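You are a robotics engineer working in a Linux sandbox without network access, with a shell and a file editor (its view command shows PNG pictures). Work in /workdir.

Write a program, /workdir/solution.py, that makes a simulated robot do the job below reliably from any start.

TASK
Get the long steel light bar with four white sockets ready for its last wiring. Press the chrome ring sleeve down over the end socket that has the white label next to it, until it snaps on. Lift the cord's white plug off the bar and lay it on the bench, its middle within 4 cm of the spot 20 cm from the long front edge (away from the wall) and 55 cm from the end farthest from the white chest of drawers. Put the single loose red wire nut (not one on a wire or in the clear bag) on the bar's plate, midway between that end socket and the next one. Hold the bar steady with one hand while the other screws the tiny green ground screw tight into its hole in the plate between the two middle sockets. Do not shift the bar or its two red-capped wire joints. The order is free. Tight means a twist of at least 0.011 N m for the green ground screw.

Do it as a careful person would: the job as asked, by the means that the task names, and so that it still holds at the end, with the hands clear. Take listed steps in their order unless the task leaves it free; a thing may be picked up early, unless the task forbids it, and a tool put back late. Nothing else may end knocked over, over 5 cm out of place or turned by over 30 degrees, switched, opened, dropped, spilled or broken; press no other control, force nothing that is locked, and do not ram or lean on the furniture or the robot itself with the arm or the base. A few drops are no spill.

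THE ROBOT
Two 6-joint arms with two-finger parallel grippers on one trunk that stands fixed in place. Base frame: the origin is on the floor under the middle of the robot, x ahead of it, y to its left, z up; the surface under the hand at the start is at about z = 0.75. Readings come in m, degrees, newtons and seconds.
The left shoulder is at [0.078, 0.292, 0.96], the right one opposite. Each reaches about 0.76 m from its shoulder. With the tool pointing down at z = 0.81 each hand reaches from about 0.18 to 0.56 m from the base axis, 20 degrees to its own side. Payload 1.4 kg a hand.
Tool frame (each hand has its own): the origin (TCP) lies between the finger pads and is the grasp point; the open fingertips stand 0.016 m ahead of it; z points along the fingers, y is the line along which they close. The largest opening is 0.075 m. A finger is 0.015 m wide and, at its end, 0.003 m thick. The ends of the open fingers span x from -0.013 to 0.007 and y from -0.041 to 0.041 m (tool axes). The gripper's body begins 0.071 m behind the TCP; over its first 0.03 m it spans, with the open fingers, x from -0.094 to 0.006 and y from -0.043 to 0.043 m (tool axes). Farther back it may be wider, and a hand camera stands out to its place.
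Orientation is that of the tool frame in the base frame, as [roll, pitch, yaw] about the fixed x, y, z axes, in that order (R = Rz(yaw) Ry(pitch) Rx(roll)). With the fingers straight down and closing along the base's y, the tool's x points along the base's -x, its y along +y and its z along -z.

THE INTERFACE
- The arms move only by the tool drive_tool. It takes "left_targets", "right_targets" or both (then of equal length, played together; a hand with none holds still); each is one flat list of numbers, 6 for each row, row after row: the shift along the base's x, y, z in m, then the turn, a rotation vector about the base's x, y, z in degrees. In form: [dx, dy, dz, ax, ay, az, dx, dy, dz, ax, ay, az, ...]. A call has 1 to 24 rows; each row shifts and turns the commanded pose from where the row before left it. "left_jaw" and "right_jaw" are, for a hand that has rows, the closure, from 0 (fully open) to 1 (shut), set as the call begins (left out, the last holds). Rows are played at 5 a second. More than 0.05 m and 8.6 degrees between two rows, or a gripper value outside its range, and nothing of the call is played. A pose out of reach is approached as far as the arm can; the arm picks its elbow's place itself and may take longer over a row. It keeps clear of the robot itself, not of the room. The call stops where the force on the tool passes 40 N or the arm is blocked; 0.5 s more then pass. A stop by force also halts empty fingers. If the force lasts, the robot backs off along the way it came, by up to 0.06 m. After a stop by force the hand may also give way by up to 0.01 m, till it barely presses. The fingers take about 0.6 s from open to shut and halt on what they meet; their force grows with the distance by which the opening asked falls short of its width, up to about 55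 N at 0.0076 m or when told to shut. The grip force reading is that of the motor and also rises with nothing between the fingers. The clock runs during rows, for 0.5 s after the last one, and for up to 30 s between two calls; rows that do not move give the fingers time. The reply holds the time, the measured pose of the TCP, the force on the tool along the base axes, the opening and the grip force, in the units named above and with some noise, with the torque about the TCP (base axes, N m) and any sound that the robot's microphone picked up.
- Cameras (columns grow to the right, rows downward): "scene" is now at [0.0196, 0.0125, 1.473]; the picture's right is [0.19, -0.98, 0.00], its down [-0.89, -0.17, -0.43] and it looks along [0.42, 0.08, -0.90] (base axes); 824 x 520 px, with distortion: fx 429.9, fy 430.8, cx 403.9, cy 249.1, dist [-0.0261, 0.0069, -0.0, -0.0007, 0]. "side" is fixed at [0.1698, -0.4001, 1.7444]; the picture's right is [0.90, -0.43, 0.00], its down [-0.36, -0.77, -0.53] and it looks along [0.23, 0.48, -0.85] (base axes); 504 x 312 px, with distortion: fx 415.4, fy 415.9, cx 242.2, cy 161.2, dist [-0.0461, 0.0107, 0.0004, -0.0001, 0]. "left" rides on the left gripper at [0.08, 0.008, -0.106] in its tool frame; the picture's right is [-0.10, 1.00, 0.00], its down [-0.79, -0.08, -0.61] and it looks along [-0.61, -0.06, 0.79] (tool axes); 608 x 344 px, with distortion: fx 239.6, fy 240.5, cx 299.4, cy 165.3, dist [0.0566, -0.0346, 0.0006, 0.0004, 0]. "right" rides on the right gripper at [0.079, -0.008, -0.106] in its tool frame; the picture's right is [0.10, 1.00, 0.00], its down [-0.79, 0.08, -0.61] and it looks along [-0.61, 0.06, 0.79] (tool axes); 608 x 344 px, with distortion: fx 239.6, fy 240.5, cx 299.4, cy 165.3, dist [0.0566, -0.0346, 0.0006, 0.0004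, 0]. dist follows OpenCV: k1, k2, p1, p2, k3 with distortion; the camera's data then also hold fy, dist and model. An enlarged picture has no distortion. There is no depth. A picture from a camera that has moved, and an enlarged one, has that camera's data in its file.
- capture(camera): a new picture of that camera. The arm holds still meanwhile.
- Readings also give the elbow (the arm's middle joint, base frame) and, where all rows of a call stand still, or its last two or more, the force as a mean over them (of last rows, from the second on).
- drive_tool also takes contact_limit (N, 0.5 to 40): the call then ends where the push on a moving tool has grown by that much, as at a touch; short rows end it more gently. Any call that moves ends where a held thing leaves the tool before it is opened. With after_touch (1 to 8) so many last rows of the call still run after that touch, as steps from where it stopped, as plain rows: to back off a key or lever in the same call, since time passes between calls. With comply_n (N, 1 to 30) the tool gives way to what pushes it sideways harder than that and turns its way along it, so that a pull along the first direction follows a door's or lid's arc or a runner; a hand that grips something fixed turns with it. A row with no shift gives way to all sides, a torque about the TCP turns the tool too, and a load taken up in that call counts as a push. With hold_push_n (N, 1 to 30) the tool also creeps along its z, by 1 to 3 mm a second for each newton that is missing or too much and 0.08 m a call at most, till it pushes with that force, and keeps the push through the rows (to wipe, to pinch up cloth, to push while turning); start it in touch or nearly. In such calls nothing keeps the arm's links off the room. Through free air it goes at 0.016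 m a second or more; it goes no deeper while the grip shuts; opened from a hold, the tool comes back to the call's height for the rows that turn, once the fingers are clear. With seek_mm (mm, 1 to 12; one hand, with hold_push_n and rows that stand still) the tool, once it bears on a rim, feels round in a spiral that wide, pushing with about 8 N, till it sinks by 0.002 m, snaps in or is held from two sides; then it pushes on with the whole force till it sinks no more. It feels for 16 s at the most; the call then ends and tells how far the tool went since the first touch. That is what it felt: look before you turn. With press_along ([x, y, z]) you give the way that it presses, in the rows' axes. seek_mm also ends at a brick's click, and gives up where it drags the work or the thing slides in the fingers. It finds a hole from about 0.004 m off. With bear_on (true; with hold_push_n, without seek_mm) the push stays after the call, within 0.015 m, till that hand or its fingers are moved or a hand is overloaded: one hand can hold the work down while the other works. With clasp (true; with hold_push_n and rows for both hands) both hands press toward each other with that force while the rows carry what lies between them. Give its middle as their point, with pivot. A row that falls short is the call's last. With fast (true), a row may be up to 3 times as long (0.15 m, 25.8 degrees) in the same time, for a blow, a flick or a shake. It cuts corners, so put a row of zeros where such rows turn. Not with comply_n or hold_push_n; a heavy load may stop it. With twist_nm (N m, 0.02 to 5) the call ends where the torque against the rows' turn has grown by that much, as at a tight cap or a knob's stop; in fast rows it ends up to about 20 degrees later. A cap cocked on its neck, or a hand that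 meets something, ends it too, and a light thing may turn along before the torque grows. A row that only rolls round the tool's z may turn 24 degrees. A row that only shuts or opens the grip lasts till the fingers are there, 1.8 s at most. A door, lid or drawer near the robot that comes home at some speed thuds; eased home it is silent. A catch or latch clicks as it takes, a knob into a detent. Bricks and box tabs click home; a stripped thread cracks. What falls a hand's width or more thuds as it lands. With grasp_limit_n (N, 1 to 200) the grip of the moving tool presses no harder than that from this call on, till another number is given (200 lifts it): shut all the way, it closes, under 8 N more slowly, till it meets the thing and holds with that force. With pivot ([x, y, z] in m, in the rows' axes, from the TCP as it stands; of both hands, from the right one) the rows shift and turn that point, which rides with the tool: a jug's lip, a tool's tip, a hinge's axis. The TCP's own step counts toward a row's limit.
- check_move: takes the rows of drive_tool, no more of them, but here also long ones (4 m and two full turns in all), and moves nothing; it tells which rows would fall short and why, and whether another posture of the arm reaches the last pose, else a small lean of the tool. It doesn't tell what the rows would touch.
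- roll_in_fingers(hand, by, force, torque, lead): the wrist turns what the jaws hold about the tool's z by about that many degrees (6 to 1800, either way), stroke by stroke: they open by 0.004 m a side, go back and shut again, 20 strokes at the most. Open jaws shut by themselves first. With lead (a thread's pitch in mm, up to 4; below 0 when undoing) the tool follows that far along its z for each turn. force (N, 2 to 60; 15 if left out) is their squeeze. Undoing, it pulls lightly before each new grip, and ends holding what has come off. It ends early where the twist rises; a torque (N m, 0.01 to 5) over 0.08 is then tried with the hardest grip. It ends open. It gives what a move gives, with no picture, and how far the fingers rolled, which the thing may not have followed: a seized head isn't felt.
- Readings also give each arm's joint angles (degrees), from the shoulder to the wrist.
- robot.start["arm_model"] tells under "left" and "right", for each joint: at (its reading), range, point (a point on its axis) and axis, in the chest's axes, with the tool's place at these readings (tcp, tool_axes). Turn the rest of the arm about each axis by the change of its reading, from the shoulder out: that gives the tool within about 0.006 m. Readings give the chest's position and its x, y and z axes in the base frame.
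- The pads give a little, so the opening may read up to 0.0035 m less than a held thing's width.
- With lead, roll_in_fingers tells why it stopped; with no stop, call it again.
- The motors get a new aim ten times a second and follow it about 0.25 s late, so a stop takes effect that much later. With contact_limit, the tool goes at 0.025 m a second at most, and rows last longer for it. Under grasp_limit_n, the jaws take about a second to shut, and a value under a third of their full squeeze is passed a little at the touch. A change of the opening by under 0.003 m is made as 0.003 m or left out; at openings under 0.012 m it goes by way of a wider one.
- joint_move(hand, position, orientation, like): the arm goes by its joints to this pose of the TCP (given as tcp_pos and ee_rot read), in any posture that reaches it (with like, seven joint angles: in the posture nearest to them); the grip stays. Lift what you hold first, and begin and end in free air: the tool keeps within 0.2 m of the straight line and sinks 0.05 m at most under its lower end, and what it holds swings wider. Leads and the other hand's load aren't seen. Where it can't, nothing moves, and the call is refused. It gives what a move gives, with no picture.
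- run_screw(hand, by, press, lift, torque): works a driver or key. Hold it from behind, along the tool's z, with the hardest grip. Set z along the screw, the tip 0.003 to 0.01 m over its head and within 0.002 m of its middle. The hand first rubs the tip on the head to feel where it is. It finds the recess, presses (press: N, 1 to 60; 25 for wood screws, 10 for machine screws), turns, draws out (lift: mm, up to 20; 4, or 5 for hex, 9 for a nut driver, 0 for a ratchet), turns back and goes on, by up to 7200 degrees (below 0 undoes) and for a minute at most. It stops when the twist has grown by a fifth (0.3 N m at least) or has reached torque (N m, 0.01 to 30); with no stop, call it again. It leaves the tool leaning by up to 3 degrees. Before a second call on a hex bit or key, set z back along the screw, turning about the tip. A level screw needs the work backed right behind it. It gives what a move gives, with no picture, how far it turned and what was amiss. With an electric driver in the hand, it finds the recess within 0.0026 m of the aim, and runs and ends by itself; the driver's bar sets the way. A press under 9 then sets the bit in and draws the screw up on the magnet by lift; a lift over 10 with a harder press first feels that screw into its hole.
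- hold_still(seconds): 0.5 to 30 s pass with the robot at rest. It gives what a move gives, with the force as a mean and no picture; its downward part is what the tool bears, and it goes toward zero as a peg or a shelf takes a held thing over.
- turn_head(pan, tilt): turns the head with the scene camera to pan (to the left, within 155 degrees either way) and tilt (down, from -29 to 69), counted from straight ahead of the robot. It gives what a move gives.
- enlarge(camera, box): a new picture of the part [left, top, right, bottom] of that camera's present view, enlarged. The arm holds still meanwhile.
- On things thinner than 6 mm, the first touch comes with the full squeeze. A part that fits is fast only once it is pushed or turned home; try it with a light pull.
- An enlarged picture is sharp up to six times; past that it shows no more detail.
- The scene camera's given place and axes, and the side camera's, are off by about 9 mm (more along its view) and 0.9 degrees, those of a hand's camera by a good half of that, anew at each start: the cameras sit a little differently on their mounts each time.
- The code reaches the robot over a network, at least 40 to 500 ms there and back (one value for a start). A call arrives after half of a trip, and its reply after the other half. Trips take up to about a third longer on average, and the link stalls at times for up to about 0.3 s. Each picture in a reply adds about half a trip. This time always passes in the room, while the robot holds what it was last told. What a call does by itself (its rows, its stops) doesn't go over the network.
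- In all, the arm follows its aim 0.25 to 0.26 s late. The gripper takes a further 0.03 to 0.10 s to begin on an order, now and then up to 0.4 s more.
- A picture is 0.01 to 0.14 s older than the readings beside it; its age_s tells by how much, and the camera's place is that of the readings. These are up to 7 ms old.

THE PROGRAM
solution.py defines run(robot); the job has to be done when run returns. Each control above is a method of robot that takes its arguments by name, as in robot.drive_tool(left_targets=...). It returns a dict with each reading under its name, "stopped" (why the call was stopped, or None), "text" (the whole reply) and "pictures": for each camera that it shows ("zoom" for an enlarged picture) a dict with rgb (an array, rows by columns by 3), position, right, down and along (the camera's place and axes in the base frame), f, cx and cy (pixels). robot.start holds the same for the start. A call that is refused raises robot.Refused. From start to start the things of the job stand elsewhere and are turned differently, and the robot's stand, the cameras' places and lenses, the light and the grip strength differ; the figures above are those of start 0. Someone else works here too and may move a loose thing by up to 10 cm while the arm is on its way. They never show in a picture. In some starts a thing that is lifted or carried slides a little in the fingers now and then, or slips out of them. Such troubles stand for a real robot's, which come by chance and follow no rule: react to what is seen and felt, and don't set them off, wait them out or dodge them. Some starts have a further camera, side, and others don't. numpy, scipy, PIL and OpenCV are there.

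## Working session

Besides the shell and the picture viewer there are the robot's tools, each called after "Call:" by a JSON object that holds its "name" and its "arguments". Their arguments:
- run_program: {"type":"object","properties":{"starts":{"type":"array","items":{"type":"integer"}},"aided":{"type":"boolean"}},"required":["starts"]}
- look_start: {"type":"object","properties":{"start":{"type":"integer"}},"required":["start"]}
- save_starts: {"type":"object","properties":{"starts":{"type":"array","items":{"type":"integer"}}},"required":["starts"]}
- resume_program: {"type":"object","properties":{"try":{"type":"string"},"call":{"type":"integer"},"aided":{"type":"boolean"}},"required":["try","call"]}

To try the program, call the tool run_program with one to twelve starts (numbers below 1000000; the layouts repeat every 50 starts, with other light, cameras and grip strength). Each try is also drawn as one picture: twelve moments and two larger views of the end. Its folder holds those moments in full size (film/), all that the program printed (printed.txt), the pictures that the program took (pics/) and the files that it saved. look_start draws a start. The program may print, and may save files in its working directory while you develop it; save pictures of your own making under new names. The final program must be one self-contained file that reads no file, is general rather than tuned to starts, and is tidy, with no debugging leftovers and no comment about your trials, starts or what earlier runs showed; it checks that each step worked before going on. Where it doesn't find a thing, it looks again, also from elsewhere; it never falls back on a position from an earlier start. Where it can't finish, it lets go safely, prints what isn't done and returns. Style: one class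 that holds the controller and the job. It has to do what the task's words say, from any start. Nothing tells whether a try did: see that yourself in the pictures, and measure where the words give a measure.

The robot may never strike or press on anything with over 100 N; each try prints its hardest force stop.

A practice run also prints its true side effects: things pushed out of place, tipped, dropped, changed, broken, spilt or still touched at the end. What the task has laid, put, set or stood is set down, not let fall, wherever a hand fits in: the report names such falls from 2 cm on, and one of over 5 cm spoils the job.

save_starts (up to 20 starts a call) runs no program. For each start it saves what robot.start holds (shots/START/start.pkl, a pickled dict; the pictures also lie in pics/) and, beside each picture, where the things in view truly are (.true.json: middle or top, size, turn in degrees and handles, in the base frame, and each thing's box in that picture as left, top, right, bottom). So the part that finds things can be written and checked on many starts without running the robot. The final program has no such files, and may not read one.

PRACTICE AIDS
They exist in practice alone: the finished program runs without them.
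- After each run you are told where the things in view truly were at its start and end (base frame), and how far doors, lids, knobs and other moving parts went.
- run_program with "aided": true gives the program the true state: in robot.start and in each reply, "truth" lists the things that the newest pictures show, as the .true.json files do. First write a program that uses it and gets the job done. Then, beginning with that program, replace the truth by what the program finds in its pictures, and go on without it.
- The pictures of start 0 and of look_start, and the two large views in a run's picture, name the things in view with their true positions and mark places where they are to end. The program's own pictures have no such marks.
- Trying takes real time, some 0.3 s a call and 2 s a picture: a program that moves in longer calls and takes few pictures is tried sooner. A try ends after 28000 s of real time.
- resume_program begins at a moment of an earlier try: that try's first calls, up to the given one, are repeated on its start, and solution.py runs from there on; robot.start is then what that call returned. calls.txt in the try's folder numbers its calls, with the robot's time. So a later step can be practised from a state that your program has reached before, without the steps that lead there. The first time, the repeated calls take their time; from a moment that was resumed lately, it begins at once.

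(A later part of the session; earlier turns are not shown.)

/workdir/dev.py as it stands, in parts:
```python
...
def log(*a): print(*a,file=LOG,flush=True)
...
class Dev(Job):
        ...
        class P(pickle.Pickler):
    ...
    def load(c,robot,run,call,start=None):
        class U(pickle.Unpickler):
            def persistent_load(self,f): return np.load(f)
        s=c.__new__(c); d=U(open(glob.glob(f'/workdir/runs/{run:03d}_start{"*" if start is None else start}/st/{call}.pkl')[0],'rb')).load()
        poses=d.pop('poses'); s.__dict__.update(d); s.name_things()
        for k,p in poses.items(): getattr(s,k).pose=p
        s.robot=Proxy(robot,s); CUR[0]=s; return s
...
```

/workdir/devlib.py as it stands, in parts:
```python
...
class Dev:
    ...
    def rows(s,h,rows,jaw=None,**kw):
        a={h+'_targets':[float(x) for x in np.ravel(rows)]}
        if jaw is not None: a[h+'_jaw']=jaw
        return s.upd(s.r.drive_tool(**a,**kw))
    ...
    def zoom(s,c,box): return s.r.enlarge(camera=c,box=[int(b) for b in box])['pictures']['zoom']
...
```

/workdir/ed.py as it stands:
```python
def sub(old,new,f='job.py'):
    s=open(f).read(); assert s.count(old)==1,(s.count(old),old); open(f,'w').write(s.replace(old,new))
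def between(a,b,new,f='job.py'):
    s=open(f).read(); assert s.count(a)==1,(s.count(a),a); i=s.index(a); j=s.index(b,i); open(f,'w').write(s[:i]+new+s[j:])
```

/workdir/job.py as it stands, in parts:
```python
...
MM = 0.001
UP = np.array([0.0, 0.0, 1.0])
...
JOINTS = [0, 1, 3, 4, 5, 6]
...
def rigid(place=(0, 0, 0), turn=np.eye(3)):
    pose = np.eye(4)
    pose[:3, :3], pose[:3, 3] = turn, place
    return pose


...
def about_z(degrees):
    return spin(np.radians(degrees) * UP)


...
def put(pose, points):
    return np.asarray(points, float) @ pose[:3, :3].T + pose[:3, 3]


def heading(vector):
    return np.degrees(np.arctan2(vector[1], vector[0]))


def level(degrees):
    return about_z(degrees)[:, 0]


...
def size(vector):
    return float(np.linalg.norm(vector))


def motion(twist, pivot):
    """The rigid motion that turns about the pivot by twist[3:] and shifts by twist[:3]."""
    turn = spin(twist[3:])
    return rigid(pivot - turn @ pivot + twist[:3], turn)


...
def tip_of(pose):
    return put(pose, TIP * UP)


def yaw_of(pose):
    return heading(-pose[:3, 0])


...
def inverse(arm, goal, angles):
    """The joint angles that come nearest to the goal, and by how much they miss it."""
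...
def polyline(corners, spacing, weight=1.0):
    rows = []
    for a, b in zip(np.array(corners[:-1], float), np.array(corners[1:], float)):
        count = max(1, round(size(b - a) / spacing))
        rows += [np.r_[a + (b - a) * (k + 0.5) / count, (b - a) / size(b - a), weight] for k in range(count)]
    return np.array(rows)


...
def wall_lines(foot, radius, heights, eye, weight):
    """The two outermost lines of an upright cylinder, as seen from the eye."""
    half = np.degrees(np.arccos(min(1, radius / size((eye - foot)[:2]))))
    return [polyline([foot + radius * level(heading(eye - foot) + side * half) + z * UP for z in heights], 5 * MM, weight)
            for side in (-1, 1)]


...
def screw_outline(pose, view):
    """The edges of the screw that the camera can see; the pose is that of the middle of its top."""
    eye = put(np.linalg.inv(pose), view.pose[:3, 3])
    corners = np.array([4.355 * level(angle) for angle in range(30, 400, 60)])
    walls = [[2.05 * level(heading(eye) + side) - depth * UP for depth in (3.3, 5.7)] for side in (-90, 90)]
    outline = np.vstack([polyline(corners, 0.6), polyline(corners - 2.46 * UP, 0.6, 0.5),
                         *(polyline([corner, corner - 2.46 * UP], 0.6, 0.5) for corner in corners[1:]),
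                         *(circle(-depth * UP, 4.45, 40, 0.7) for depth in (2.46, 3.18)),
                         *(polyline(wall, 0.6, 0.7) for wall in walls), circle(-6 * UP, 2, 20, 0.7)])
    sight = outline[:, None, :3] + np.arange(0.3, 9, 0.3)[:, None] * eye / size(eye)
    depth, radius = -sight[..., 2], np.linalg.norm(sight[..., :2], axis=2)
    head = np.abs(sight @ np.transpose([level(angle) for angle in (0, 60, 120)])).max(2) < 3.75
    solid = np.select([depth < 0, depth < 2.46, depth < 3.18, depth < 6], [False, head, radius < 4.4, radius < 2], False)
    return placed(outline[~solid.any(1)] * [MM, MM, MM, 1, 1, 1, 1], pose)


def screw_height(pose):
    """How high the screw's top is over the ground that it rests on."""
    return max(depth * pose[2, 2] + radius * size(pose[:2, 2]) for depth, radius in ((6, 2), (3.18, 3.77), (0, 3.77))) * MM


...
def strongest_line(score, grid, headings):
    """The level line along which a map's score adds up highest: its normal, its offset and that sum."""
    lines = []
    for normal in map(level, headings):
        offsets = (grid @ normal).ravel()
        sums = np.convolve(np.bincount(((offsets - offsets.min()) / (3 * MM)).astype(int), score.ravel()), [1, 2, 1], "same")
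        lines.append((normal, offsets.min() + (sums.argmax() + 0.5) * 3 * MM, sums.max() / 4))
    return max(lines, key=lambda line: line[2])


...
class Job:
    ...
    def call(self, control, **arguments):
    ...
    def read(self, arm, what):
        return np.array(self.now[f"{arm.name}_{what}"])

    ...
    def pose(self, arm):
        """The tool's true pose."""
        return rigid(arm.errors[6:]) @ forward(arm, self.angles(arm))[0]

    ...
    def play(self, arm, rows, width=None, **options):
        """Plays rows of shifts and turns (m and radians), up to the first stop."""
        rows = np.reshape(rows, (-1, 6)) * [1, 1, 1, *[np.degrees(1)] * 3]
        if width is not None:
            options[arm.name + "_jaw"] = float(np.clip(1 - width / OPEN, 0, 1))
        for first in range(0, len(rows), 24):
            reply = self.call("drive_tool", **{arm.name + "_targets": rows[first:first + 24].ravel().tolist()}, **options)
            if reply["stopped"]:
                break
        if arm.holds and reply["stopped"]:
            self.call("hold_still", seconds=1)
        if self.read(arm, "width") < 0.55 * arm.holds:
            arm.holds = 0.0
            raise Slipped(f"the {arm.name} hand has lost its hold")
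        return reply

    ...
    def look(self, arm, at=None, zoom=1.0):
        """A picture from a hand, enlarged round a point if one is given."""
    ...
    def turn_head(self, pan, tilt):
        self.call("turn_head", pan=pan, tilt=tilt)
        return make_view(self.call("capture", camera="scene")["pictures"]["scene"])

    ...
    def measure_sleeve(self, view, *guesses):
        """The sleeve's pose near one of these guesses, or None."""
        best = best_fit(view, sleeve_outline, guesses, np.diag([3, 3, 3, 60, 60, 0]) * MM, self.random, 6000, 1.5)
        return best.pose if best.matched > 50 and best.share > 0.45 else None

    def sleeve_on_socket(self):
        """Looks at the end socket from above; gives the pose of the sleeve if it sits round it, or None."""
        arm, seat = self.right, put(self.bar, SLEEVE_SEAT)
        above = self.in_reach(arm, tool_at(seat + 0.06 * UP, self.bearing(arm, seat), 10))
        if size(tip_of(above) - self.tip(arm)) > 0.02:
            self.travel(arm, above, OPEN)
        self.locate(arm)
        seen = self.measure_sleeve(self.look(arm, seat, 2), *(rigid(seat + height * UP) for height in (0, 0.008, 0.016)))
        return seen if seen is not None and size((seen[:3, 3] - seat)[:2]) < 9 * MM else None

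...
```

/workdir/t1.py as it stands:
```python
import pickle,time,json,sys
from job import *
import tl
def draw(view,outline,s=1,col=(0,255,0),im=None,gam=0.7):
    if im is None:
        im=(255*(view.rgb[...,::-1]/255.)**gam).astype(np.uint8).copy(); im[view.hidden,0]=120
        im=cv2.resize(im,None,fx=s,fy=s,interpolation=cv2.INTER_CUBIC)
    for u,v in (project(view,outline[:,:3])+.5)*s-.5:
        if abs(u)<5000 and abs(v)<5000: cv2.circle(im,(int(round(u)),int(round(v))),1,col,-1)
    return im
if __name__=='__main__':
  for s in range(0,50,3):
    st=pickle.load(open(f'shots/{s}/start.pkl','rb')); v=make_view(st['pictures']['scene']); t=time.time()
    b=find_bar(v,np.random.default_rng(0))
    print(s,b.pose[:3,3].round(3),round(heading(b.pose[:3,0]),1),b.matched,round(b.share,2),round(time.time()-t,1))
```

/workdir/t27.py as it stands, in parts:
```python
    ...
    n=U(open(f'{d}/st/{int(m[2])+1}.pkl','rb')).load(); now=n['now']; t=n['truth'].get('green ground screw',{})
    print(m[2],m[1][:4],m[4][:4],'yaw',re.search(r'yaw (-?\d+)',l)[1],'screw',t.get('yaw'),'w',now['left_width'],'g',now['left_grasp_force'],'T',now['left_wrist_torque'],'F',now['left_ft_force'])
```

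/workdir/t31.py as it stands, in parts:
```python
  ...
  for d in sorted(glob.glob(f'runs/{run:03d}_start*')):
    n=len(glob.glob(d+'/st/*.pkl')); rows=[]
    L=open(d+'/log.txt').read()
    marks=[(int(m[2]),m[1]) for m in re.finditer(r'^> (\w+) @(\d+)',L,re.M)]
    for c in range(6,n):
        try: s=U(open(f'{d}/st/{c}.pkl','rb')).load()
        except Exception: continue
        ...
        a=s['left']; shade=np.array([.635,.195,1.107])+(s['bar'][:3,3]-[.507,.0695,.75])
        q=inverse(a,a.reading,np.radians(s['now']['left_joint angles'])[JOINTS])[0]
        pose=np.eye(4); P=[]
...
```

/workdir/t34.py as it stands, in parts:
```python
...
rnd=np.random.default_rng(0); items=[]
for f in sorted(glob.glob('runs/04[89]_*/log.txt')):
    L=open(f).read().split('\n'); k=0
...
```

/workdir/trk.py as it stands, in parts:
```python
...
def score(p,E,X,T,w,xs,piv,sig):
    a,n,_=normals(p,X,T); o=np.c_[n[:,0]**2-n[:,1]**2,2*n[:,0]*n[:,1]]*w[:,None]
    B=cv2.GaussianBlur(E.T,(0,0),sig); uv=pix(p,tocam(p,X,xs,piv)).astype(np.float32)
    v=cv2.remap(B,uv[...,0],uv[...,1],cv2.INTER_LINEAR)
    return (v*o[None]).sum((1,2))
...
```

```bash
cd /workdir && python3 - <<'E'
from ed import *
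sub('''    return [polyline([foot + radius * level(heading(eye - foot) + side * half) + z * UP for z in heights], 5 * MM, weight)
            for side in (-1, 1)]''','''    feet = [foot + radius * level(heading(eye - foot) + side * half) for side in (-1, 1)]
    return [polyline([place + z * UP for z in heights], 5 * MM, weight) for place in feet]''')
sub('''    solid = np.select([depth < 0, depth < 2.46, depth < 3.18, depth < 6], [False, head, radius < 4.4, radius < 2], False)''',
'''    layers = [depth < 0, depth < 2.46, depth < 3.18, depth < 6]
    solid = np.select(layers, [False, head, radius < 4.4, radius < 2], False)''')
sub('''    return max(depth * pose[2, 2] + radius * size(pose[:2, 2]) for depth, radius in ((6, 2), (3.18, 3.77), (0, 3.77))) * MM''',
'''    rims = ((6, 2), (3.18, 3.77), (0, 3.77))
    return max(depth * pose[2, 2] + radius * size(pose[:2, 2]) for depth, radius in rims) * MM''')
sub('''        sums = np.convolve(np.bincount(((offsets - offsets.min()) / (3 * MM)).astype(int), score.ravel()), [1, 2, 1], "same")''',
'''        bins = ((offsets - offsets.min()) / (3 * MM)).astype(int)
        sums = np.convolve(np.bincount(bins, score.ravel()), [1, 2, 1], "same")''')
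sub('''            reply = self.call("drive_tool", **{arm.name + "_targets": rows[first:first + 24].ravel().tolist()}, **options)''',
'''            options[arm.name + "_targets"] = rows[first:first + 24].ravel().tolist()
            reply = self.call("drive_tool", **options)''')
sub('''        seen = self.measure_sleeve(self.look(arm, seat, 2), *(rigid(seat + height * UP) for height in (0, 0.008, 0.016)))''',
'''        guesses = [rigid(seat + height * UP) for height in (0, 0.008, 0.016)]
        seen = self.measure_sleeve(self.look(arm, seat, 2), *guesses)''')
E
awk 'length>120' job.py | wc -l; python3 -m pyflakes job.py 2>&1 | head; python3 t31.py 65 2>&1 | cut -c1-220
```

```text
0
python3.13: No module named pyflakes
065_start2606 [56. 13.] [(125, 117, 'close_in'), (143, 182, 'start_screw'), (147, 166, 'pick_screw')] [-80.2   8.8 -95.1]
065_start2708 [55. 12.] [(120, 116, 'close_in'), (139, 159, 'start_screw'), (151, 130, 'pick_screw')] [-63.5  29.  -98. ]
065_start2823 [55. 12.] [(119, 109, 'close_in'), (139, 220, 'start_screw'), (145, 200, 'pick_screw')] [-65.6  14.1 -98. ]
065_start2934 [54. 12.] [(116, 116, 'close_in'), (137, 174, 'start_screw'), (143, 157, 'pick_screw')] [-71.1  32.2 -86. ]
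065_start3045 [55. 12.] [(121, 133, 'close_in'), (140, 182, 'start_screw'), (147, 145, 'pick_screw')] [-75.9  42.1 -84.5]
065_start3146 [55.  7.] [(123, 125, 'close_in'), (142, 208, 'start_screw'), (147, 169, 'pick_screw')] [-71.6  28.8 -96.2]
065_start3244 [50.  3.] [(112, 109, 'close_in'), (127, 160, 'start_screw'), (143, 141, 'pick_screw')] [-63.6  12.1 -91.6]
065_start3347 [50.  6.] [(118, 108, 'close_in'), (140, 167, 'start_screw'), (154, 121, 'pick_screw')] [-78.1  30.7 -82.9]
065_start3448 [51. 12.] [(118, 117, 'close_in'), (139, 200, 'start_screw'), (154, 175, 'pick_screw')] [-71.4  24.5 -90.7]
065_start3549 [49.  1.] [(128, 115, 'close_in'), (138, 181, 'start_screw'), (143, 156, 'pick_screw')] [ -67.4   31.3 -104. ]
065_start3600 [51.  7.] [(117, 113, 'close_in'), (138, 167, 'start_screw'), (151, 144, 'pick_screw')] [-67.5  26.3 -91.8]
065_start3701 [50.  8.] [(116, 109, 'close_in'), (134, 270, 'start_screw'), (144, 191, 'pick_screw')] [-63.1   9.6 -97.4]
```

```bash
cd /workdir && cat > t32.py <<'E'
import sys,re
from dev import *
class U(pickle.Unpickler):
    def persistent_load(self,f): return None
d=sys.argv[1]; a0,a1=int(sys.argv[2]),int(sys.argv[3])
for c in range(a0,a1):
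    try: s=U(open(f'{d}/st/{c}.pkl','rb')).load()
    except Exception: continue
    a=s['left']; shade=np.array([.635,.195,1.107])+(s['bar'][:3,3]-[.507,.0695,.75])
    q=inverse(a,a.reading,np.radians(s['now']['left_joint angles'])[JOINTS])[0]
    pose=np.eye(4); P=[]
    for p,ax,an in zip(a.points,a.axes,q-a.zero):
        P.append(put(pose,p)); pose=pose@motion(np.r_[0,0,0,an*ax],p)
    pts=np.vstack([np.linspace(P[k],P[k+1],12) for k in (2,3,4)])
    dist=np.linalg.norm(pts-shade,axis=1)
    tip=tip_of(a.reading)
    print(c,round(dist.min()*1000),(pts[dist.argmin()]-shade)*1000,'tip',put(np.linalg.inv(s['bar']),tip)*1000,'yaw',round(yaw_of(a.reading)),'lean',round(np.degrees(np.arccos(-a.reading[2,2]))),np.degrees(q),s['now']['left_ft_force'])
E
python3 t32.py runs/065_start3244 100 118; grep -n "lamp" runs/065_start3244/*.txt | head -5 | cut -c1-300; ls runs/065_start3244 | grep -v '^d[0-9]' | head -20
```

```text
100 129 [ -80.    12.3 -100.4] tip [-121.    92.8   27.6] yaw -16 lean 23 [14.9 55.2 67.2 34.6 90.2 -0.6] [-1.2, 0.0, 1.4]
101 131 [ -79.3   15.3 -102.9] tip [-124.3   94.4   25.1] yaw -16 lean 23 [14.6 55.3 67.4 34.  90.3 -1. ] [0.7, -0.7, 2.2]
102 133 [ -80.1   15.6 -105.3] tip [-124.9   93.3   22.7] yaw -16 lean 23 [14.6 55.3 68.  33.5 90.3 -1. ] [0.9, 0.4, 1.2]
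103 133 [ -80.1   15.6 -105.3] tip [-124.9   93.3   22.7] yaw -16 lean 23 [14.6 55.3 68.  33.5 90.3 -1. ] [0.9, 0.4, 1.2]
104 134 [ -80.1   16.  -105.7] tip [-125.4   93.    22.2] yaw -16 lean 23 [14.5 55.4 68.  33.6 90.2 -1.1] [-0.9, -0.1, -0.3]
105 134 [ -85.8   17.6 -101.4] tip [-126.3   91.2   21.4] yaw -16 lean 23 [14.5 55.4 68.  34.1 90.3 -1.1] [-2.3, -0.9, 0.1]
106 131 [ -79.2   15.9 -103. ] tip [-126.4   90.9   24.5] yaw -16 lean 22 [14.5 55.4 67.2 35.2 90.3 -1.1] [-3.7, 1.2, -1.1]
107 128 [ -78.2   15.2 -100. ] tip [-125.6   91.8   27.5] yaw -16 lean 22 [14.6 55.4 66.4 35.9 90.3 -1. ] [-4.4, 0.9, -1.0]
108 123 [-76.7  15.2 -95.1] tip [-125.4   93.3   32.4] yaw -16 lean 22 [14.5 55.4 65.3 37.1 90.3 -1.1] [-3.6, 0.7, -0.4]
109 112 [-63.6  12.1 -91.6] tip [-125.4   93.5   55.8] yaw -16 lean 25 [14.5 50.7 69.3 35.  90.2 -1.1] [5.7, -2.5, -0.6]
110 147 [-137.9   31.8  -38.7] tip [-159.4    7.1  117.9] yaw -16 lean 24 [14.4 26.5 94.8 34.7 90.1 -1.1] [4.9, -1.5, -0.1]
111 148 [-141.1   20.   -39. ] tip [-161.1    5.3  118.4] yaw -31 lean 23 [ 16.   26.7  94.4  36.   91.1 -14. ] [-2.2, 1.3, -0.1]
112 115 [-68.3  16.9 -91. ] tip [-121.7   92.1   46.8] yaw -32 lean 24 [ 14.1  53.2  66.3  37.6  84.3 -16.1] [-6.5, 0.3, 0.2]
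113 115 [-68.3  16.9 -91. ] tip [-121.7   92.1   46.8] yaw -32 lean 24 [ 14.1  53.2  66.3  37.6  84.3 -16.1] [-6.5, 0.3, 0.2]
114 115 [-68.3  16.9 -91. ] tip [-121.7   92.1   46.8] yaw -32 lean 24 [ 14.1  53.2  66.3  37.6  84.3 -16.1] [-6.5, 0.3, 0.2]
115 123 [-72.9  21.1 -96.8] tip [-124.4   93.6   36.2] yaw -31 lean 24 [ 13.8  54.2  67.   36.   84.2 -16.2] [0.8, -0.6, 1.4]
116 132 [ -80.9   23.1 -101.2] tip [-125.5   91.1   26.9] yaw -31 lean 23 [ 13.8  54.4  68.9  34.   84.2 -16.2] [0.9, -0.7, 1.0]
117 136 [ -82.6   23.6 -104.9] tip [-126.2   89.5   23.2] yaw -31 lean 23 [ 13.8  54.2  70.   33.   84.2 -16.2] [1.0, -0.7, 1.4]
calls.txt
film
film.png
log.txt
pics
printed.txt
solution.py
st
```

```bash
cd /workdir && python3 - <<'E'
import json,glob
for f in sorted(glob.glob('shots/*/pics/*.true.json')+glob.glob('shots/*/*.true.json'))[:400]:
    t=json.load(open(f)); t=t if isinstance(t,list) else t.get('things',t)
    for x in t:
        if isinstance(x,dict) and 'lamp' in x.get('name',''):
            print(f,x); break
    else: continue
    break
E
ls runs/065_start3244/film; cat whole.py
```

```text
shots/0/pics/000_left.true.json {'name': 'fourth lampholder', 'centre': [0.529, -0.147, 0.767], 'moves': 'turns', 'axis': [0.0, 0.0, 1.0], 'pivot': [0.529, -0.147, 0.75], 'now': 0.0, 'shut_open': [-2.0, 2.0], 'box': [109, 185, 149, 219]}
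00_0s.png
01_33s.png
02_78s.png
03_115s.png
04_165s.png
05_245s.png
06_340s.png
07_469s.png
08_650s.png
09_766s.png
10_897s.png
11_1031s.png
import sys; sys.path.insert(0,'/workdir')
from dev import *
def run(robot):
    j=Dev(robot); j.run(); say('robot time',j.now['time_s'],'calls',j.calls)
```

View /workdir/runs/065_start3244/film.png

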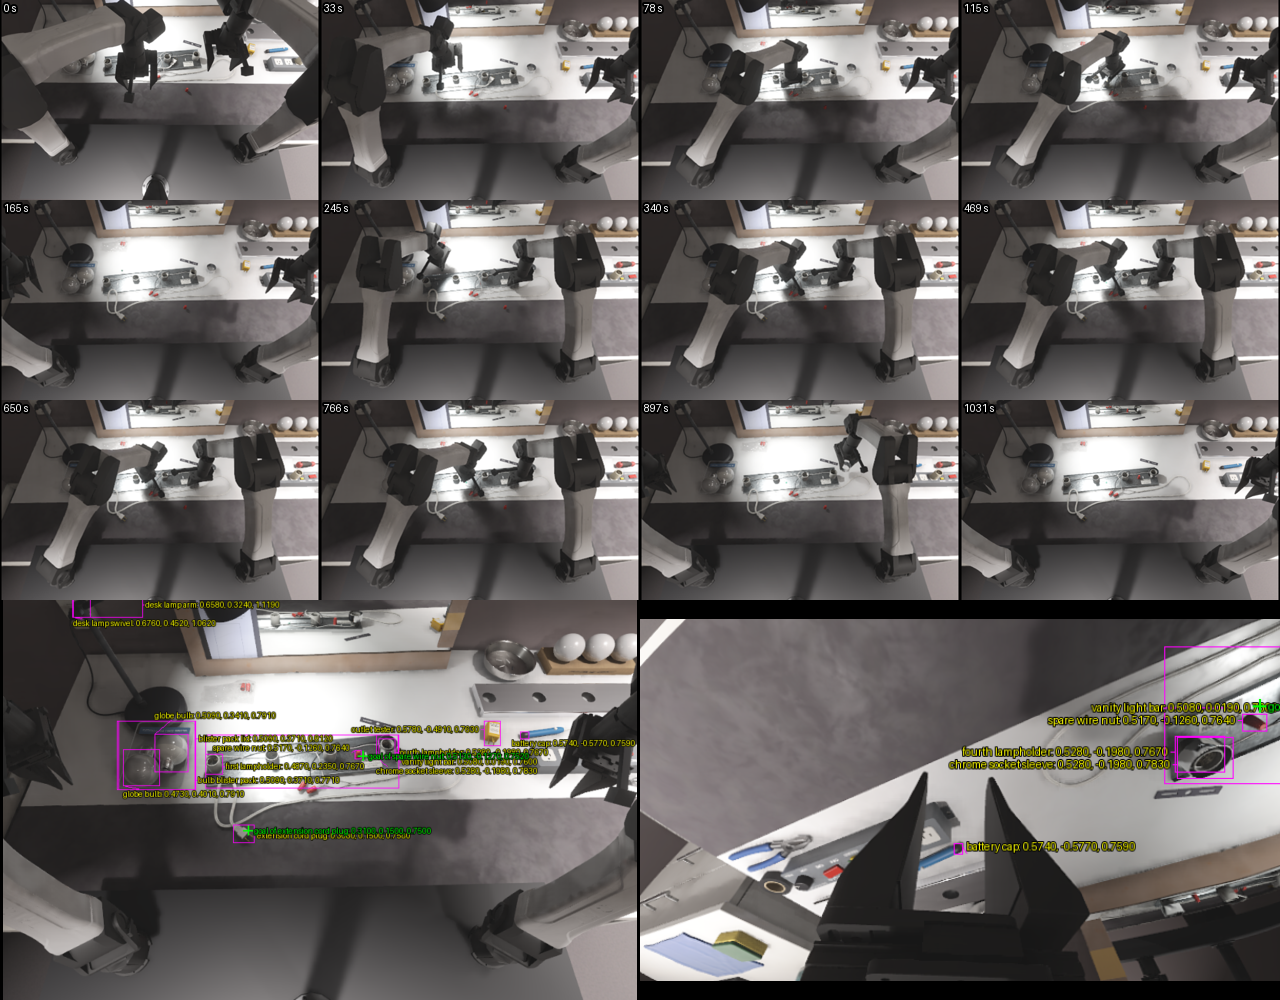

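```bash
cd /workdir && cat > t33.py <<'E'
import sys,re
from dev import *
class U(pickle.Unpickler):
    def persistent_load(self,f): return None
TB=rigid([.50675,.0695,.75],about_z(-84.2))
for d in sys.argv[1:]:
    n=len(glob.glob(d+'/st/*.pkl')); rows=[]
    L=open(d+'/log.txt').read()
    marks=[(int(m[2]),m[1]) for m in re.finditer(r'^> (\w+) @(\d+)',L,re.M)]
    for c in range(6,n):
        try: s=U(open(f'{d}/st/{c}.pkl','rb')).load()
        except Exception: continue
        if s['bar'] is None: continue
        a=s['left']; W=TB@np.linalg.inv(s['bar'])@rigid(a.errors[6:])
        q=inverse(a,a.reading,np.radians(s['now']['left_joint angles'])[JOINTS])[0]+a.errors[:6]
        pose=np.eye(4); P=[]
        for p,ax,an in zip(a.points,a.axes,q-a.zero):
            P.append(put(W@pose,p)); pose=pose@motion(np.r_[0,0,0,an*ax],p)
        shade=np.array([.635,.195,1.107])
        pts=np.vstack([np.linspace(P[k],P[k+1],12) for k in (2,3,4)])
        dist=np.linalg.norm(pts-shade,axis=1); rows.append((dist.min(),c,[m for k,m in marks if k<c][-1],(pts[dist.argmin()]-shade)*1000,int(dist.argmin())))
    best={}
    for r in sorted(rows,key=lambda r:r[0]): best.setdefault(r[2],r)
    print(d[5:],(s['bar'][:2,3]*100).round(),[(round(r[0]*1000),r[1],r[2]) for r in list(best.values())[:3]],list(best.values())[0][3:])
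print(np.round((a.points-a.home[:3,3])@a.home[:3,:3]*1000))
E
python3 t33.py runs/065_start* | cut -c1-200
```

```text
065_start2606 [56. 13.] [(125, 117, 'close_in'), (144, 182, 'start_screw'), (147, 166, 'pick_screw')] (array([-73.3,  24.3, -98.8]), 23)
065_start2708 [55. 12.] [(125, 116, 'close_in'), (143, 159, 'start_screw'), (154, 130, 'pick_screw')] (array([-71.2,  26. , -99. ]), 23)
065_start2823 [55. 12.] [(123, 109, 'close_in'), (143, 220, 'start_screw'), (150, 199, 'pick_screw')] (array([-71.8,  25.4, -96.2]), 23)
065_start2934 [54. 12.] [(124, 117, 'close_in'), (144, 174, 'start_screw'), (150, 157, 'pick_screw')] (array([-75.9,  34.8, -91.2]), 19)
065_start3045 [55. 12.] [(125, 134, 'close_in'), (144, 182, 'start_screw'), (152, 145, 'pick_screw')] (array([-77.7,  36.7, -91.2]), 19)
065_start3146 [55.  7.] [(126, 126, 'close_in'), (144, 208, 'start_screw'), (149, 169, 'pick_screw')] (array([-73.4,  34. , -96. ]), 20)
065_start3244 [50.  3.] [(122, 109, 'close_in'), (138, 160, 'start_screw'), (152, 416, 'press_sleeve')] (array([-65.1,  26.5, -99.4]), 23)
065_start3347 [50.  6.] [(118, 108, 'close_in'), (140, 167, 'start_screw'), (153, 13, 'calibrate')] (array([-71.1,  27.7, -90.3]), 23)
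065_start3448 [51. 12.] [(116, 117, 'close_in'), (137, 200, 'start_screw'), (152, 175, 'pick_screw')] (array([-67.9,  25.7, -90.9]), 23)
065_start3549 [49.  1.] [(133, 108, 'close_in'), (145, 181, 'start_screw'), (149, 156, 'pick_screw')] (array([ -76.5,   27.3, -105.7]), 21)
065_start3600 [51.  7.] [(117, 113, 'close_in'), (139, 167, 'start_screw'), (153, 144, 'pick_screw')] (array([-67.7,  25.8, -92.2]), 23)
065_start3701 [50.  8.] [(123, 109, 'close_in'), (142, 270, 'start_screw'), (152, 191, 'pick_screw')] (array([-72.2,  24.5, -97.1]), 23)
[[ 256.  194.   11.]
 [ 239.  183.  -30.]
 [ 166.  134. -279.]
 [ -44.   -0. -240.]
 [ -77.  -21. -166.]
 [ -44.   -0. -131.]]
```

```bash
cd /workdir && echo 'def run(robot): pass' > solution.py; grep -E '^> (find_the_bar|find_the_spot|calibrate|draw_through|carry_plug|hold_bar|approach_screw|pick_screw|start_screw|tighten_screw|press_sleeve|place_nut)' runs/065_start3244/log.txt | cut -c1-40 | tr '\n' ';'
```

```text
> find_the_bar @0 ;> find_the_spot @5 ;> calibrate @10 left;> draw_through @16 ;> carry_plug @45 ;> calibrate @77 right;> hold_bar @80 ;> approach_screw @93 ;> pick_screw @123 ;> start_screw @154 ;> tighten_screw @212 ;> press_sleeve @415 ;> place_nut @477 ;> place_nut @506 ;
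```

Call:
{"name": "resume_program", "arguments": {"try": "065_start3244", "call": 88}}

```text
start 3244: the program ran to its end; ended at 190 s after 0 calls; force stops 0; side effects: none; picture: runs/066_start3244/film.png
truly, at the start (base frame, m): fourth lampholder middle [0.529, -0.197, 0.767], turned to 0.0 degrees (shut -2.0, open 2.0); extension cord plug middle [0.506, -0.088, 0.76], turned -121.0 degrees; bench top top [0.46, -0.16, 0.75], turned -90.0 degrees; spare wire nut middle [0.35, -0.142, 0.762], turned 99.0 degrees; light bar last gap top [0.514, -0.126, 0.752], turned -84.0 degrees; vanity light bar middle [0.507, 0.019, 0.76], turned -84.0 degrees; wire nut middle [0.418, -0.006, 0.757], turned -152.0 degrees; wire nut middle [0.428, 0.018, 0.757], turned -127.0 degrees; white wire splice middle [0.423, -0.015, 0.757], turned -152.0 degrees; split cord end middle [0.438, -0.112, 0.752], turned -90.0 degrees; extension cord middle [0.442, -0.112, 0.754]; neutral cord tail middle [0.431, -0.065, 0.753]; live cord tail middle [0.447, -0.049, 0.753]; second lampholder middle [0.499, 0.092, 0.767], turned to 0.0 degrees (shut -2.0, open 2.0); white lead middle [0.494, -0.034, 0.78]; black lead middle [0.501, -0.038, 0.784]
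truly, at the end (base frame, m): fourth lampholder middle [0.529, -0.197, 0.767], turned to -0.0 degrees (shut -2.0, open 2.0); extension cord plug middle [0.308, 0.15, 0.758], turned 144.0 degrees; bench top top [0.46, -0.16, 0.75], turned -90.0 degrees; spare wire nut middle [0.35, -0.142, 0.762], turned 99.0 degrees; light bar last gap top [0.514, -0.126, 0.752], turned -84.0 degrees; vanity light bar middle [0.507, 0.019, 0.76], turned -84.0 degrees; split cord end middle [0.438, -0.112, 0.752], turned -90.0 degrees; extension cord middle [0.418, -0.075, 0.754]; neutral cord tail middle [0.431, -0.065, 0.753]; third lampholder middle [0.514, -0.053, 0.767], turned to -0.0 degrees (shut -2.0, open 2.0); live cord tail middle [0.446, -0.049, 0.752]; black lead middle [0.501, -0.038, 0.783]; white lead middle [0.494, -0.034, 0.78]; mounting crossbar middle [0.625, -0.191, 0.751], turned -111.0 degrees; chrome socket sleeve middle [0.57, -0.3, 0.761], turned -90.0 degrees; wire nut middle [0.418, -0.005, 0.757], turned -153.0 degrees
truly, parts that move: fourth lampholder turns from -2 (shut) to 2 (open) degrees: 0 at the start, 0 to 0 on the way, -0 at the end; second lampholder turns from -2 (shut) to 2 (open) degrees: 0 at the start, 0 to 0 on the way, -0 at the end; first lampholder turns from -2 (shut) to 2 (open) degrees: 0 at the start, 0 to 0 on the way, -0 at the end; desk lamp arm turns from 0 (shut) to 40 (open) degrees: -0 at the start, -0 to -0 on the way, -0 at the end; third lampholder turns from -2 (shut) to 2 (open) degrees: 0 at the start, 0 to 0 on the way, -0 at the end
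```

Call:
{"name": "resume_program", "arguments": {"try": "065_start3244", "call": 123}}

```text
start 3244: the program ran to its end; ended at 250 s after 0 calls; force stops 0; side effects: light bar is still touched; picture: runs/067_start3244/film.png
truly, at the start (base frame, m): fourth lampholder middle [0.529, -0.197, 0.767], turned to 0.0 degrees (shut -2.0, open 2.0); extension cord plug middle [0.506, -0.088, 0.76], turned -121.0 degrees; bench top top [0.46, -0.16, 0.75], turned -90.0 degrees; spare wire nut middle [0.35, -0.142, 0.762], turned 99.0 degrees; light bar last gap top [0.514, -0.126, 0.752], turned -84.0 degrees; vanity light bar middle [0.507, 0.019, 0.76], turned -84.0 degrees; wire nut middle [0.418, -0.006, 0.757], turned -152.0 degrees; wire nut middle [0.428, 0.018, 0.757], turned -127.0 degrees; white wire splice middle [0.423, -0.015, 0.757], turned -152.0 degrees; split cord end middle [0.438, -0.112, 0.752], turned -90.0 degrees; extension cord middle [0.442, -0.112, 0.754]; neutral cord tail middle [0.431, -0.065, 0.753]; live cord tail middle [0.447, -0.049, 0.753]; second lampholder middle [0.499, 0.092, 0.767], turned to 0.0 degrees (shut -2.0, open 2.0); white lead middle [0.494, -0.034, 0.78]; black lead middle [0.501, -0.038, 0.784]
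truly, at the end (base frame, m): fourth lampholder middle [0.528, -0.197, 0.767], turned to 0.0 degrees (shut -2.0, open 2.0); extension cord plug middle [0.308, 0.15, 0.758], turned 143.0 degrees; bench top top [0.46, -0.16, 0.75], turned -90.0 degrees; spare wire nut middle [0.35, -0.142, 0.762], turned 99.0 degrees; light bar last gap top [0.513, -0.126, 0.752], turned -84.0 degrees; vanity light bar middle [0.506, 0.019, 0.76], turned -84.0 degrees; green ground screw middle [0.57, 0.17, 0.753], turned -90.0 degrees; split cord end middle [0.438, -0.112, 0.752], turned -90.0 degrees; second lampholder middle [0.499, 0.091, 0.767], turned to 0.0 degrees (shut -2.0, open 2.0); first lampholder middle [0.485, 0.236, 0.767], turned to 0.0 degrees (shut -2.0, open 2.0); extension cord middle [0.418, -0.075, 0.754]; neutral cord tail middle [0.431, -0.065, 0.753]; third lampholder middle [0.513, -0.053, 0.767], turned to 0.0 degrees (shut -2.0, open 2.0); live cord tail middle [0.446, -0.049, 0.752]; black lead middle [0.5, -0.038, 0.784]; white lead middle [0.493, -0.034, 0.78]
truly, parts that move: fourth lampholder turns from -2 (shut) to 2 (open) degrees: 0 at the start, 0 to 0 on the way, 0 at the end; second lampholder turns from -2 (shut) to 2 (open) degrees: 0 at the start, 0 to 0 on the way, 0 at the end; third lampholder turns from -2 (shut) to 2 (open) degrees: -0 at the start, -0 to -0 on the way, 0 at the end; first lampholder turns from -2 (shut) to 2 (open) degrees: -0 at the start, -0 to -0 on the way, 0 at the end
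```

```bash
cd /workdir && cat > solution.py <<'E'
def run(robot):
    robot.turn_head(pan=35, tilt=5)
    r = robot.capture(camera="scene")
    for t in r.get("truth", []):
        if "lamp" in t["name"] and "holder" not in t["name"]: print(t)
E
```

```text
(no output)
```

Call:
{"name": "resume_program", "arguments": {"try": "065_start3244", "call": 123, "aided": true}}

```text
start 3244: the program ran to its end; ended at 252 s after 2 calls; force stops 0; side effects: light bar is still touched; picture: runs/068_start3244/film.png
truly, at the start (base frame, m): fourth lampholder middle [0.529, -0.197, 0.767], turned to 0.0 degrees (shut -2.0, open 2.0); extension cord plug middle [0.506, -0.088, 0.76], turned -121.0 degrees; bench top top [0.46, -0.16, 0.75], turned -90.0 degrees; spare wire nut middle [0.35, -0.142, 0.762], turned 99.0 degrees; light bar last gap top [0.514, -0.126, 0.752], turned -84.0 degrees; vanity light bar middle [0.507, 0.019, 0.76], turned -84.0 degrees; wire nut middle [0.418, -0.006, 0.757], turned -152.0 degrees; wire nut middle [0.428, 0.018, 0.757], turned -127.0 degrees; white wire splice middle [0.423, -0.015, 0.757], turned -152.0 degrees; split cord end middle [0.438, -0.112, 0.752], turned -90.0 degrees; extension cord middle [0.442, -0.112, 0.754]; neutral cord tail middle [0.431, -0.065, 0.753]; live cord tail middle [0.447, -0.049, 0.753]; second lampholder middle [0.499, 0.092, 0.767], turned to 0.0 degrees (shut -2.0, open 2.0); white lead middle [0.494, -0.034, 0.78]; black lead middle [0.501, -0.038, 0.784]
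truly, at the end (base frame, m): fourth lampholder middle [0.528, -0.197, 0.767], turned to 0.0 degrees (shut -2.0, open 2.0); extension cord plug middle [0.308, 0.15, 0.758], turned 143.0 degrees; bench top top [0.46, -0.16, 0.75], turned -90.0 degrees; spare wire nut middle [0.35, -0.142, 0.762], turned 99.0 degrees; light bar last gap top [0.513, -0.126, 0.752], turned -84.0 degrees; vanity light bar middle [0.506, 0.019, 0.76], turned -84.0 degrees; green ground screw middle [0.57, 0.17, 0.753], turned -90.0 degrees; split cord end middle [0.438, -0.112, 0.752], turned -90.0 degrees; second lampholder middle [0.499, 0.091, 0.767], turned to 0.0 degrees (shut -2.0, open 2.0); first lampholder middle [0.485, 0.236, 0.767], turned to 0.0 degrees (shut -2.0, open 2.0); extension cord middle [0.418, -0.075, 0.754]; neutral cord tail middle [0.431, -0.065, 0.753]; third lampholder middle [0.513, -0.053, 0.767], turned to 0.0 degrees (shut -2.0, open 2.0); live cord tail middle [0.446, -0.049, 0.752]; black lead middle [0.5, -0.038, 0.784]; white lead middle [0.493, -0.034, 0.78]
truly, parts that move: fourth lampholder turns from -2 (shut) to 2 (open) degrees: 0 at the start, 0 to 0 on the way, 0 at the end; second lampholder turns from -2 (shut) to 2 (open) degrees: 0 at the start, 0 to 0 on the way, 0 at the end; first lampholder turns from -2 (shut) to 2 (open) degrees: 0 at the start, 0 to 0 on the way, 0 at the end; third lampholder turns from -2 (shut) to 2 (open) degrees: 0 at the start, 0 to 0 on the way, 0 at the end
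```

```bash
cd /workdir && cat > solution.py <<'E'
def run(robot):
    robot.turn_head(pan=18, tilt=28)
    robot.capture(camera="scene")
    r = robot.enlarge(camera="scene", box=[310, 180, 590, 350])
    for t in r.get("truth", []):
        if "lamp" in t["name"] and "holder" not in t["name"]: print(t)
    print([t["name"] for t in r.get("truth", [])])
E
```

```text
(no output)
```

Call:
{"name": "resume_program", "arguments": {"try": "065_start3244", "call": 123, "aided": true}}

```text
start 3244: the program ran to its end; ended at 252 s after 3 calls; force stops 0; side effects: light bar is still touched; picture: runs/069_start3244/film.png
truly, at the start (base frame, m): fourth lampholder middle [0.529, -0.197, 0.767], turned to 0.0 degrees (shut -2.0, open 2.0); extension cord plug middle [0.506, -0.088, 0.76], turned -121.0 degrees; bench top top [0.46, -0.16, 0.75], turned -90.0 degrees; spare wire nut middle [0.35, -0.142, 0.762], turned 99.0 degrees; light bar last gap top [0.514, -0.126, 0.752], turned -84.0 degrees; vanity light bar middle [0.507, 0.019, 0.76], turned -84.0 degrees; wire nut middle [0.418, -0.006, 0.757], turned -152.0 degrees; wire nut middle [0.428, 0.018, 0.757], turned -127.0 degrees; white wire splice middle [0.423, -0.015, 0.757], turned -152.0 degrees; split cord end middle [0.438, -0.112, 0.752], turned -90.0 degrees; extension cord middle [0.442, -0.112, 0.754]; neutral cord tail middle [0.431, -0.065, 0.753]; live cord tail middle [0.447, -0.049, 0.753]; second lampholder middle [0.499, 0.092, 0.767], turned to 0.0 degrees (shut -2.0, open 2.0); white lead middle [0.494, -0.034, 0.78]; black lead middle [0.501, -0.038, 0.784]
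truly, at the end (base frame, m): fourth lampholder middle [0.528, -0.197, 0.767], turned to 0.0 degrees (shut -2.0, open 2.0); extension cord plug middle [0.308, 0.15, 0.758], turned 143.0 degrees; bench top top [0.46, -0.16, 0.75], turned -90.0 degrees; spare wire nut middle [0.35, -0.142, 0.762], turned 99.0 degrees; light bar last gap top [0.513, -0.126, 0.752], turned -84.0 degrees; vanity light bar middle [0.506, 0.019, 0.76], turned -84.0 degrees; green ground screw middle [0.57, 0.17, 0.753], turned -90.0 degrees; split cord end middle [0.438, -0.112, 0.752], turned -90.0 degrees; second lampholder middle [0.499, 0.091, 0.767], turned to 0.0 degrees (shut -2.0, open 2.0); first lampholder middle [0.485, 0.236, 0.767], turned to 0.0 degrees (shut -2.0, open 2.0); extension cord middle [0.418, -0.075, 0.754]; neutral cord tail middle [0.431, -0.065, 0.753]; third lampholder middle [0.513, -0.053, 0.767], turned to 0.0 degrees (shut -2.0, open 2.0); live cord tail middle [0.446, -0.049, 0.752]; black lead middle [0.5, -0.038, 0.784]; white lead middle [0.493, -0.034, 0.78]
truly, parts that move: fourth lampholder turns from -2 (shut) to 2 (open) degrees: 0 at the start, 0 to 0 on the way, 0 at the end; second lampholder turns from -2 (shut) to 2 (open) degrees: 0 at the start, 0 to 0 on the way, 0 at the end; first lampholder turns from -2 (shut) to 2 (open) degrees: 0 at the start, 0 to 0 on the way, 0 at the end; third lampholder turns from -2 (shut) to 2 (open) degrees: 0 at the start, 0 to 0 on the way, 0 at the end
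['fourth lampholder', 'extension cord plug', 'bench top', 'spare wire nut', 'light bar last gap', 'vanity light bar', 'green ground screw', 'split cord end', 'second lampholder', 'first lampholder', 'extension cord', 'neutral cord tail', 'third lampholder', 'live cord tail', 'black lead', 'white lead']
```

```bash
cd /workdir && ls runs/069_start3244/pics | tail -8; python3 - <<'E'
import cv2,glob,numpy as np
f=sorted(glob.glob('runs/069_start3244/pics/*.png'))[-2:]
ims=[cv2.resize(cv2.imread(x),(700,440)) for x in f]
cv2.imwrite('v.png',np.hstack(ims))
E
```

```text
156_scene.json
156_scene.png
157_zoom.json
157_zoom.png
```

View /workdir/v.png

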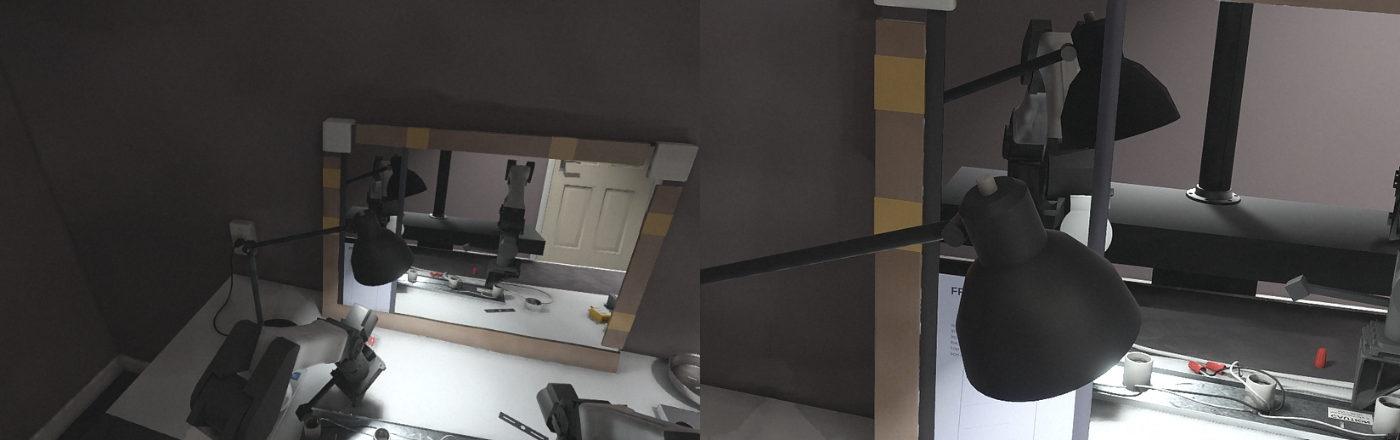

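Call:
{"name": "resume_program", "arguments": {"try": "065_start3244", "call": 104}}

```text
start 3244: the program ran to its end; ended at 222 s after 3 calls; force stops 0; side effects: light bar is still touched; picture: runs/070_start3244/film.png
truly, at the start (base frame, m): fourth lampholder middle [0.529, -0.197, 0.767], turned to 0.0 degrees (shut -2.0, open 2.0); extension cord plug middle [0.506, -0.088, 0.76], turned -121.0 degrees; bench top top [0.46, -0.16, 0.75], turned -90.0 degrees; spare wire nut middle [0.35, -0.142, 0.762], turned 99.0 degrees; light bar last gap top [0.514, -0.126, 0.752], turned -84.0 degrees; vanity light bar middle [0.507, 0.019, 0.76], turned -84.0 degrees; wire nut middle [0.418, -0.006, 0.757], turned -152.0 degrees; wire nut middle [0.428, 0.018, 0.757], turned -127.0 degrees; white wire splice middle [0.423, -0.015, 0.757], turned -152.0 degrees; split cord end middle [0.438, -0.112, 0.752], turned -90.0 degrees; extension cord middle [0.442, -0.112, 0.754]; neutral cord tail middle [0.431, -0.065, 0.753]; live cord tail middle [0.447, -0.049, 0.753]; second lampholder middle [0.499, 0.092, 0.767], turned to 0.0 degrees (shut -2.0, open 2.0); white lead middle [0.494, -0.034, 0.78]; black lead middle [0.501, -0.038, 0.784]
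truly, at the end (base frame, m): fourth lampholder middle [0.528, -0.197, 0.767], turned to 0.0 degrees (shut -2.0, open 2.0); extension cord plug middle [0.308, 0.15, 0.758], turned 143.0 degrees; bench top top [0.46, -0.16, 0.75], turned -90.0 degrees; spare wire nut middle [0.35, -0.142, 0.762], turned 99.0 degrees; light bar last gap top [0.513, -0.126, 0.752], turned -84.0 degrees; vanity light bar middle [0.506, 0.019, 0.76], turned -84.0 degrees; green ground screw middle [0.57, 0.17, 0.753], turned -90.0 degrees; split cord end middle [0.438, -0.112, 0.752], turned -90.0 degrees; second lampholder middle [0.499, 0.091, 0.767], turned to 0.0 degrees (shut -2.0, open 2.0); extension cord middle [0.418, -0.075, 0.754]; first lampholder middle [0.485, 0.236, 0.767], turned to 0.0 degrees (shut -2.0, open 2.0); neutral cord tail middle [0.431, -0.065, 0.753]; third lampholder middle [0.513, -0.053, 0.767], turned to 0.0 degrees (shut -2.0, open 2.0); live cord tail middle [0.446, -0.049, 0.752]; black lead middle [0.5, -0.038, 0.784]; white lead middle [0.493, -0.034, 0.78]
truly, parts that move: fourth lampholder turns from -2 (shut) to 2 (open) degrees: 0 at the start, 0 to 0 on the way, 0 at the end; second lampholder turns from -2 (shut) to 2 (open) degrees: 0 at the start, 0 to 0 on the way, 0 at the end; third lampholder turns from -2 (shut) to 2 (open) degrees: -0 at the start, -0 to -0 on the way, 0 at the end; first lampholder turns from -2 (shut) to 2 (open) degrees: -0 at the start, -0 to -0 on the way, 0 at the end
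[]
```

```bash
cd /workdir && cat > t34.py <<'E'
import cv2,glob,numpy as np,sys
def g(d): return cv2.imread(sorted(glob.glob(f'runs/{d}*/pics/*zoom.png'))[-1],0).astype(np.float32)
ref=g(sys.argv[1]); h,w=ref.shape
def shift(a,b,box):
    x0,y0,x1,y1=[int(v*s) for v,s in zip(box,(w/700,h/440,w/700,h/440))]
    r=cv2.matchTemplate(b[y0-25:y1+25,x0-25:x1+25],a[y0:y1,x0:x1],cv2.TM_CCOEFF_NORMED)
    return np.array(cv2.minMaxLoc(r)[3])-25,round(float(r.max()),2)
for d in sys.argv[2:]:
    b=g(d); print(d,'shade',*shift(ref,b,(330,300,450,410)),'switch',*shift(ref,b,(265,165,310,205)),'frame',*shift(ref,b,(160,40,240,130)))
E
python3 t34.py 069 070
```

```text
070 shade [-2  2] 0.97 switch [-3  2] 0.97 frame [-3  3] 0.99
```

Call:
{"name": "resume_program", "arguments": {"try": "065_start3244", "call": 5}}

```text
start 3244: the program ran to its end; ended at 23 s after 3 calls; force stops 0; side effects: none; picture: runs/071_start3244/film.png
truly, at the start (base frame, m): fourth lampholder middle [0.529, -0.197, 0.767], turned to 0.0 degrees (shut -2.0, open 2.0); extension cord plug middle [0.506, -0.088, 0.76], turned -121.0 degrees; bench top top [0.46, -0.16, 0.75], turned -90.0 degrees; spare wire nut middle [0.35, -0.142, 0.762], turned 99.0 degrees; light bar last gap top [0.514, -0.126, 0.752], turned -84.0 degrees; vanity light bar middle [0.507, 0.019, 0.76], turned -84.0 degrees; wire nut middle [0.418, -0.006, 0.757], turned -152.0 degrees; wire nut middle [0.428, 0.018, 0.757], turned -127.0 degrees; white wire splice middle [0.423, -0.015, 0.757], turned -152.0 degrees; split cord end middle [0.438, -0.112, 0.752], turned -90.0 degrees; extension cord middle [0.442, -0.112, 0.754]; neutral cord tail middle [0.431, -0.065, 0.753]; live cord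 tail middle [0.447, -0.049, 0.753]; second lampholder middle [0.499, 0.092, 0.767], turned to 0.0 degrees (shut -2.0, open 2.0); white lead middle [0.494, -0.034, 0.78]; black lead middle [0.501, -0.038, 0.784]
truly, at the end (base frame, m): fourth lampholder middle [0.529, -0.197, 0.767], turned to 0.0 degrees (shut -2.0, open 2.0); extension cord plug middle [0.506, -0.088, 0.76], turned -121.0 degrees; bench top top [0.46, -0.16, 0.75], turned -90.0 degrees; spare wire nut middle [0.35, -0.142, 0.762], turned 99.0 degrees; light bar last gap top [0.514, -0.126, 0.752], turned -84.0 degrees; vanity light bar middle [0.507, 0.019, 0.76], turned -84.0 degrees; globe bulb middle [0.473, 0.401, 0.791], turned -92.0 degrees; blister pack lid middle [0.509, 0.371, 0.812], turned -2.0 degrees; globe bulb middle [0.509, 0.341, 0.791], turned 88.0 degrees; bulb blister pack middle [0.509, 0.371, 0.771], turned -2.0 degrees; first lampholder middle [0.484, 0.236, 0.767], turned to 0.0 degrees (shut -2.0, open 2.0); outlet tester middle [0.578, -0.491, 0.763], turned -107.0 degrees; chrome socket sleeve middle [0.57, -0.3, 0.761], turned -90.0 degrees; battery cap middle [0.574, -0.577, 0.759], turned 99.0 degrees; desk lamp swivel middle [0.676, 0.452, 1.062], turned to 0.0 degrees (shut -60.0, open 60.0); desk lamp arm middle [0.655, 0.324, 1.119], turned to -0.0 degrees (shut 0.0, open 40.0)
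truly, parts that move: fourth lampholder turns from -2 (shut) to 2 (open) degrees: 0 at the start, 0 to 0 on the way, 0 at the end; second lampholder turns from -2 (shut) to 2 (open) degrees: 0 at the start, 0 to 0 on the way, 0 at the end; first lampholder turns from -2 (shut) to 2 (open) degrees: 0 at the start, 0 to 0 on the way, 0 at the end; desk lamp arm turns from 0 (shut) to 40 (open) degrees: -0 at the start, -0 to -0 on the way, -0 at the end; desk lamp swivel turns from -60 (shut) to 60 (open) degrees: 0 at the start, 0 to 0 on the way, 0 at the end
[]
```

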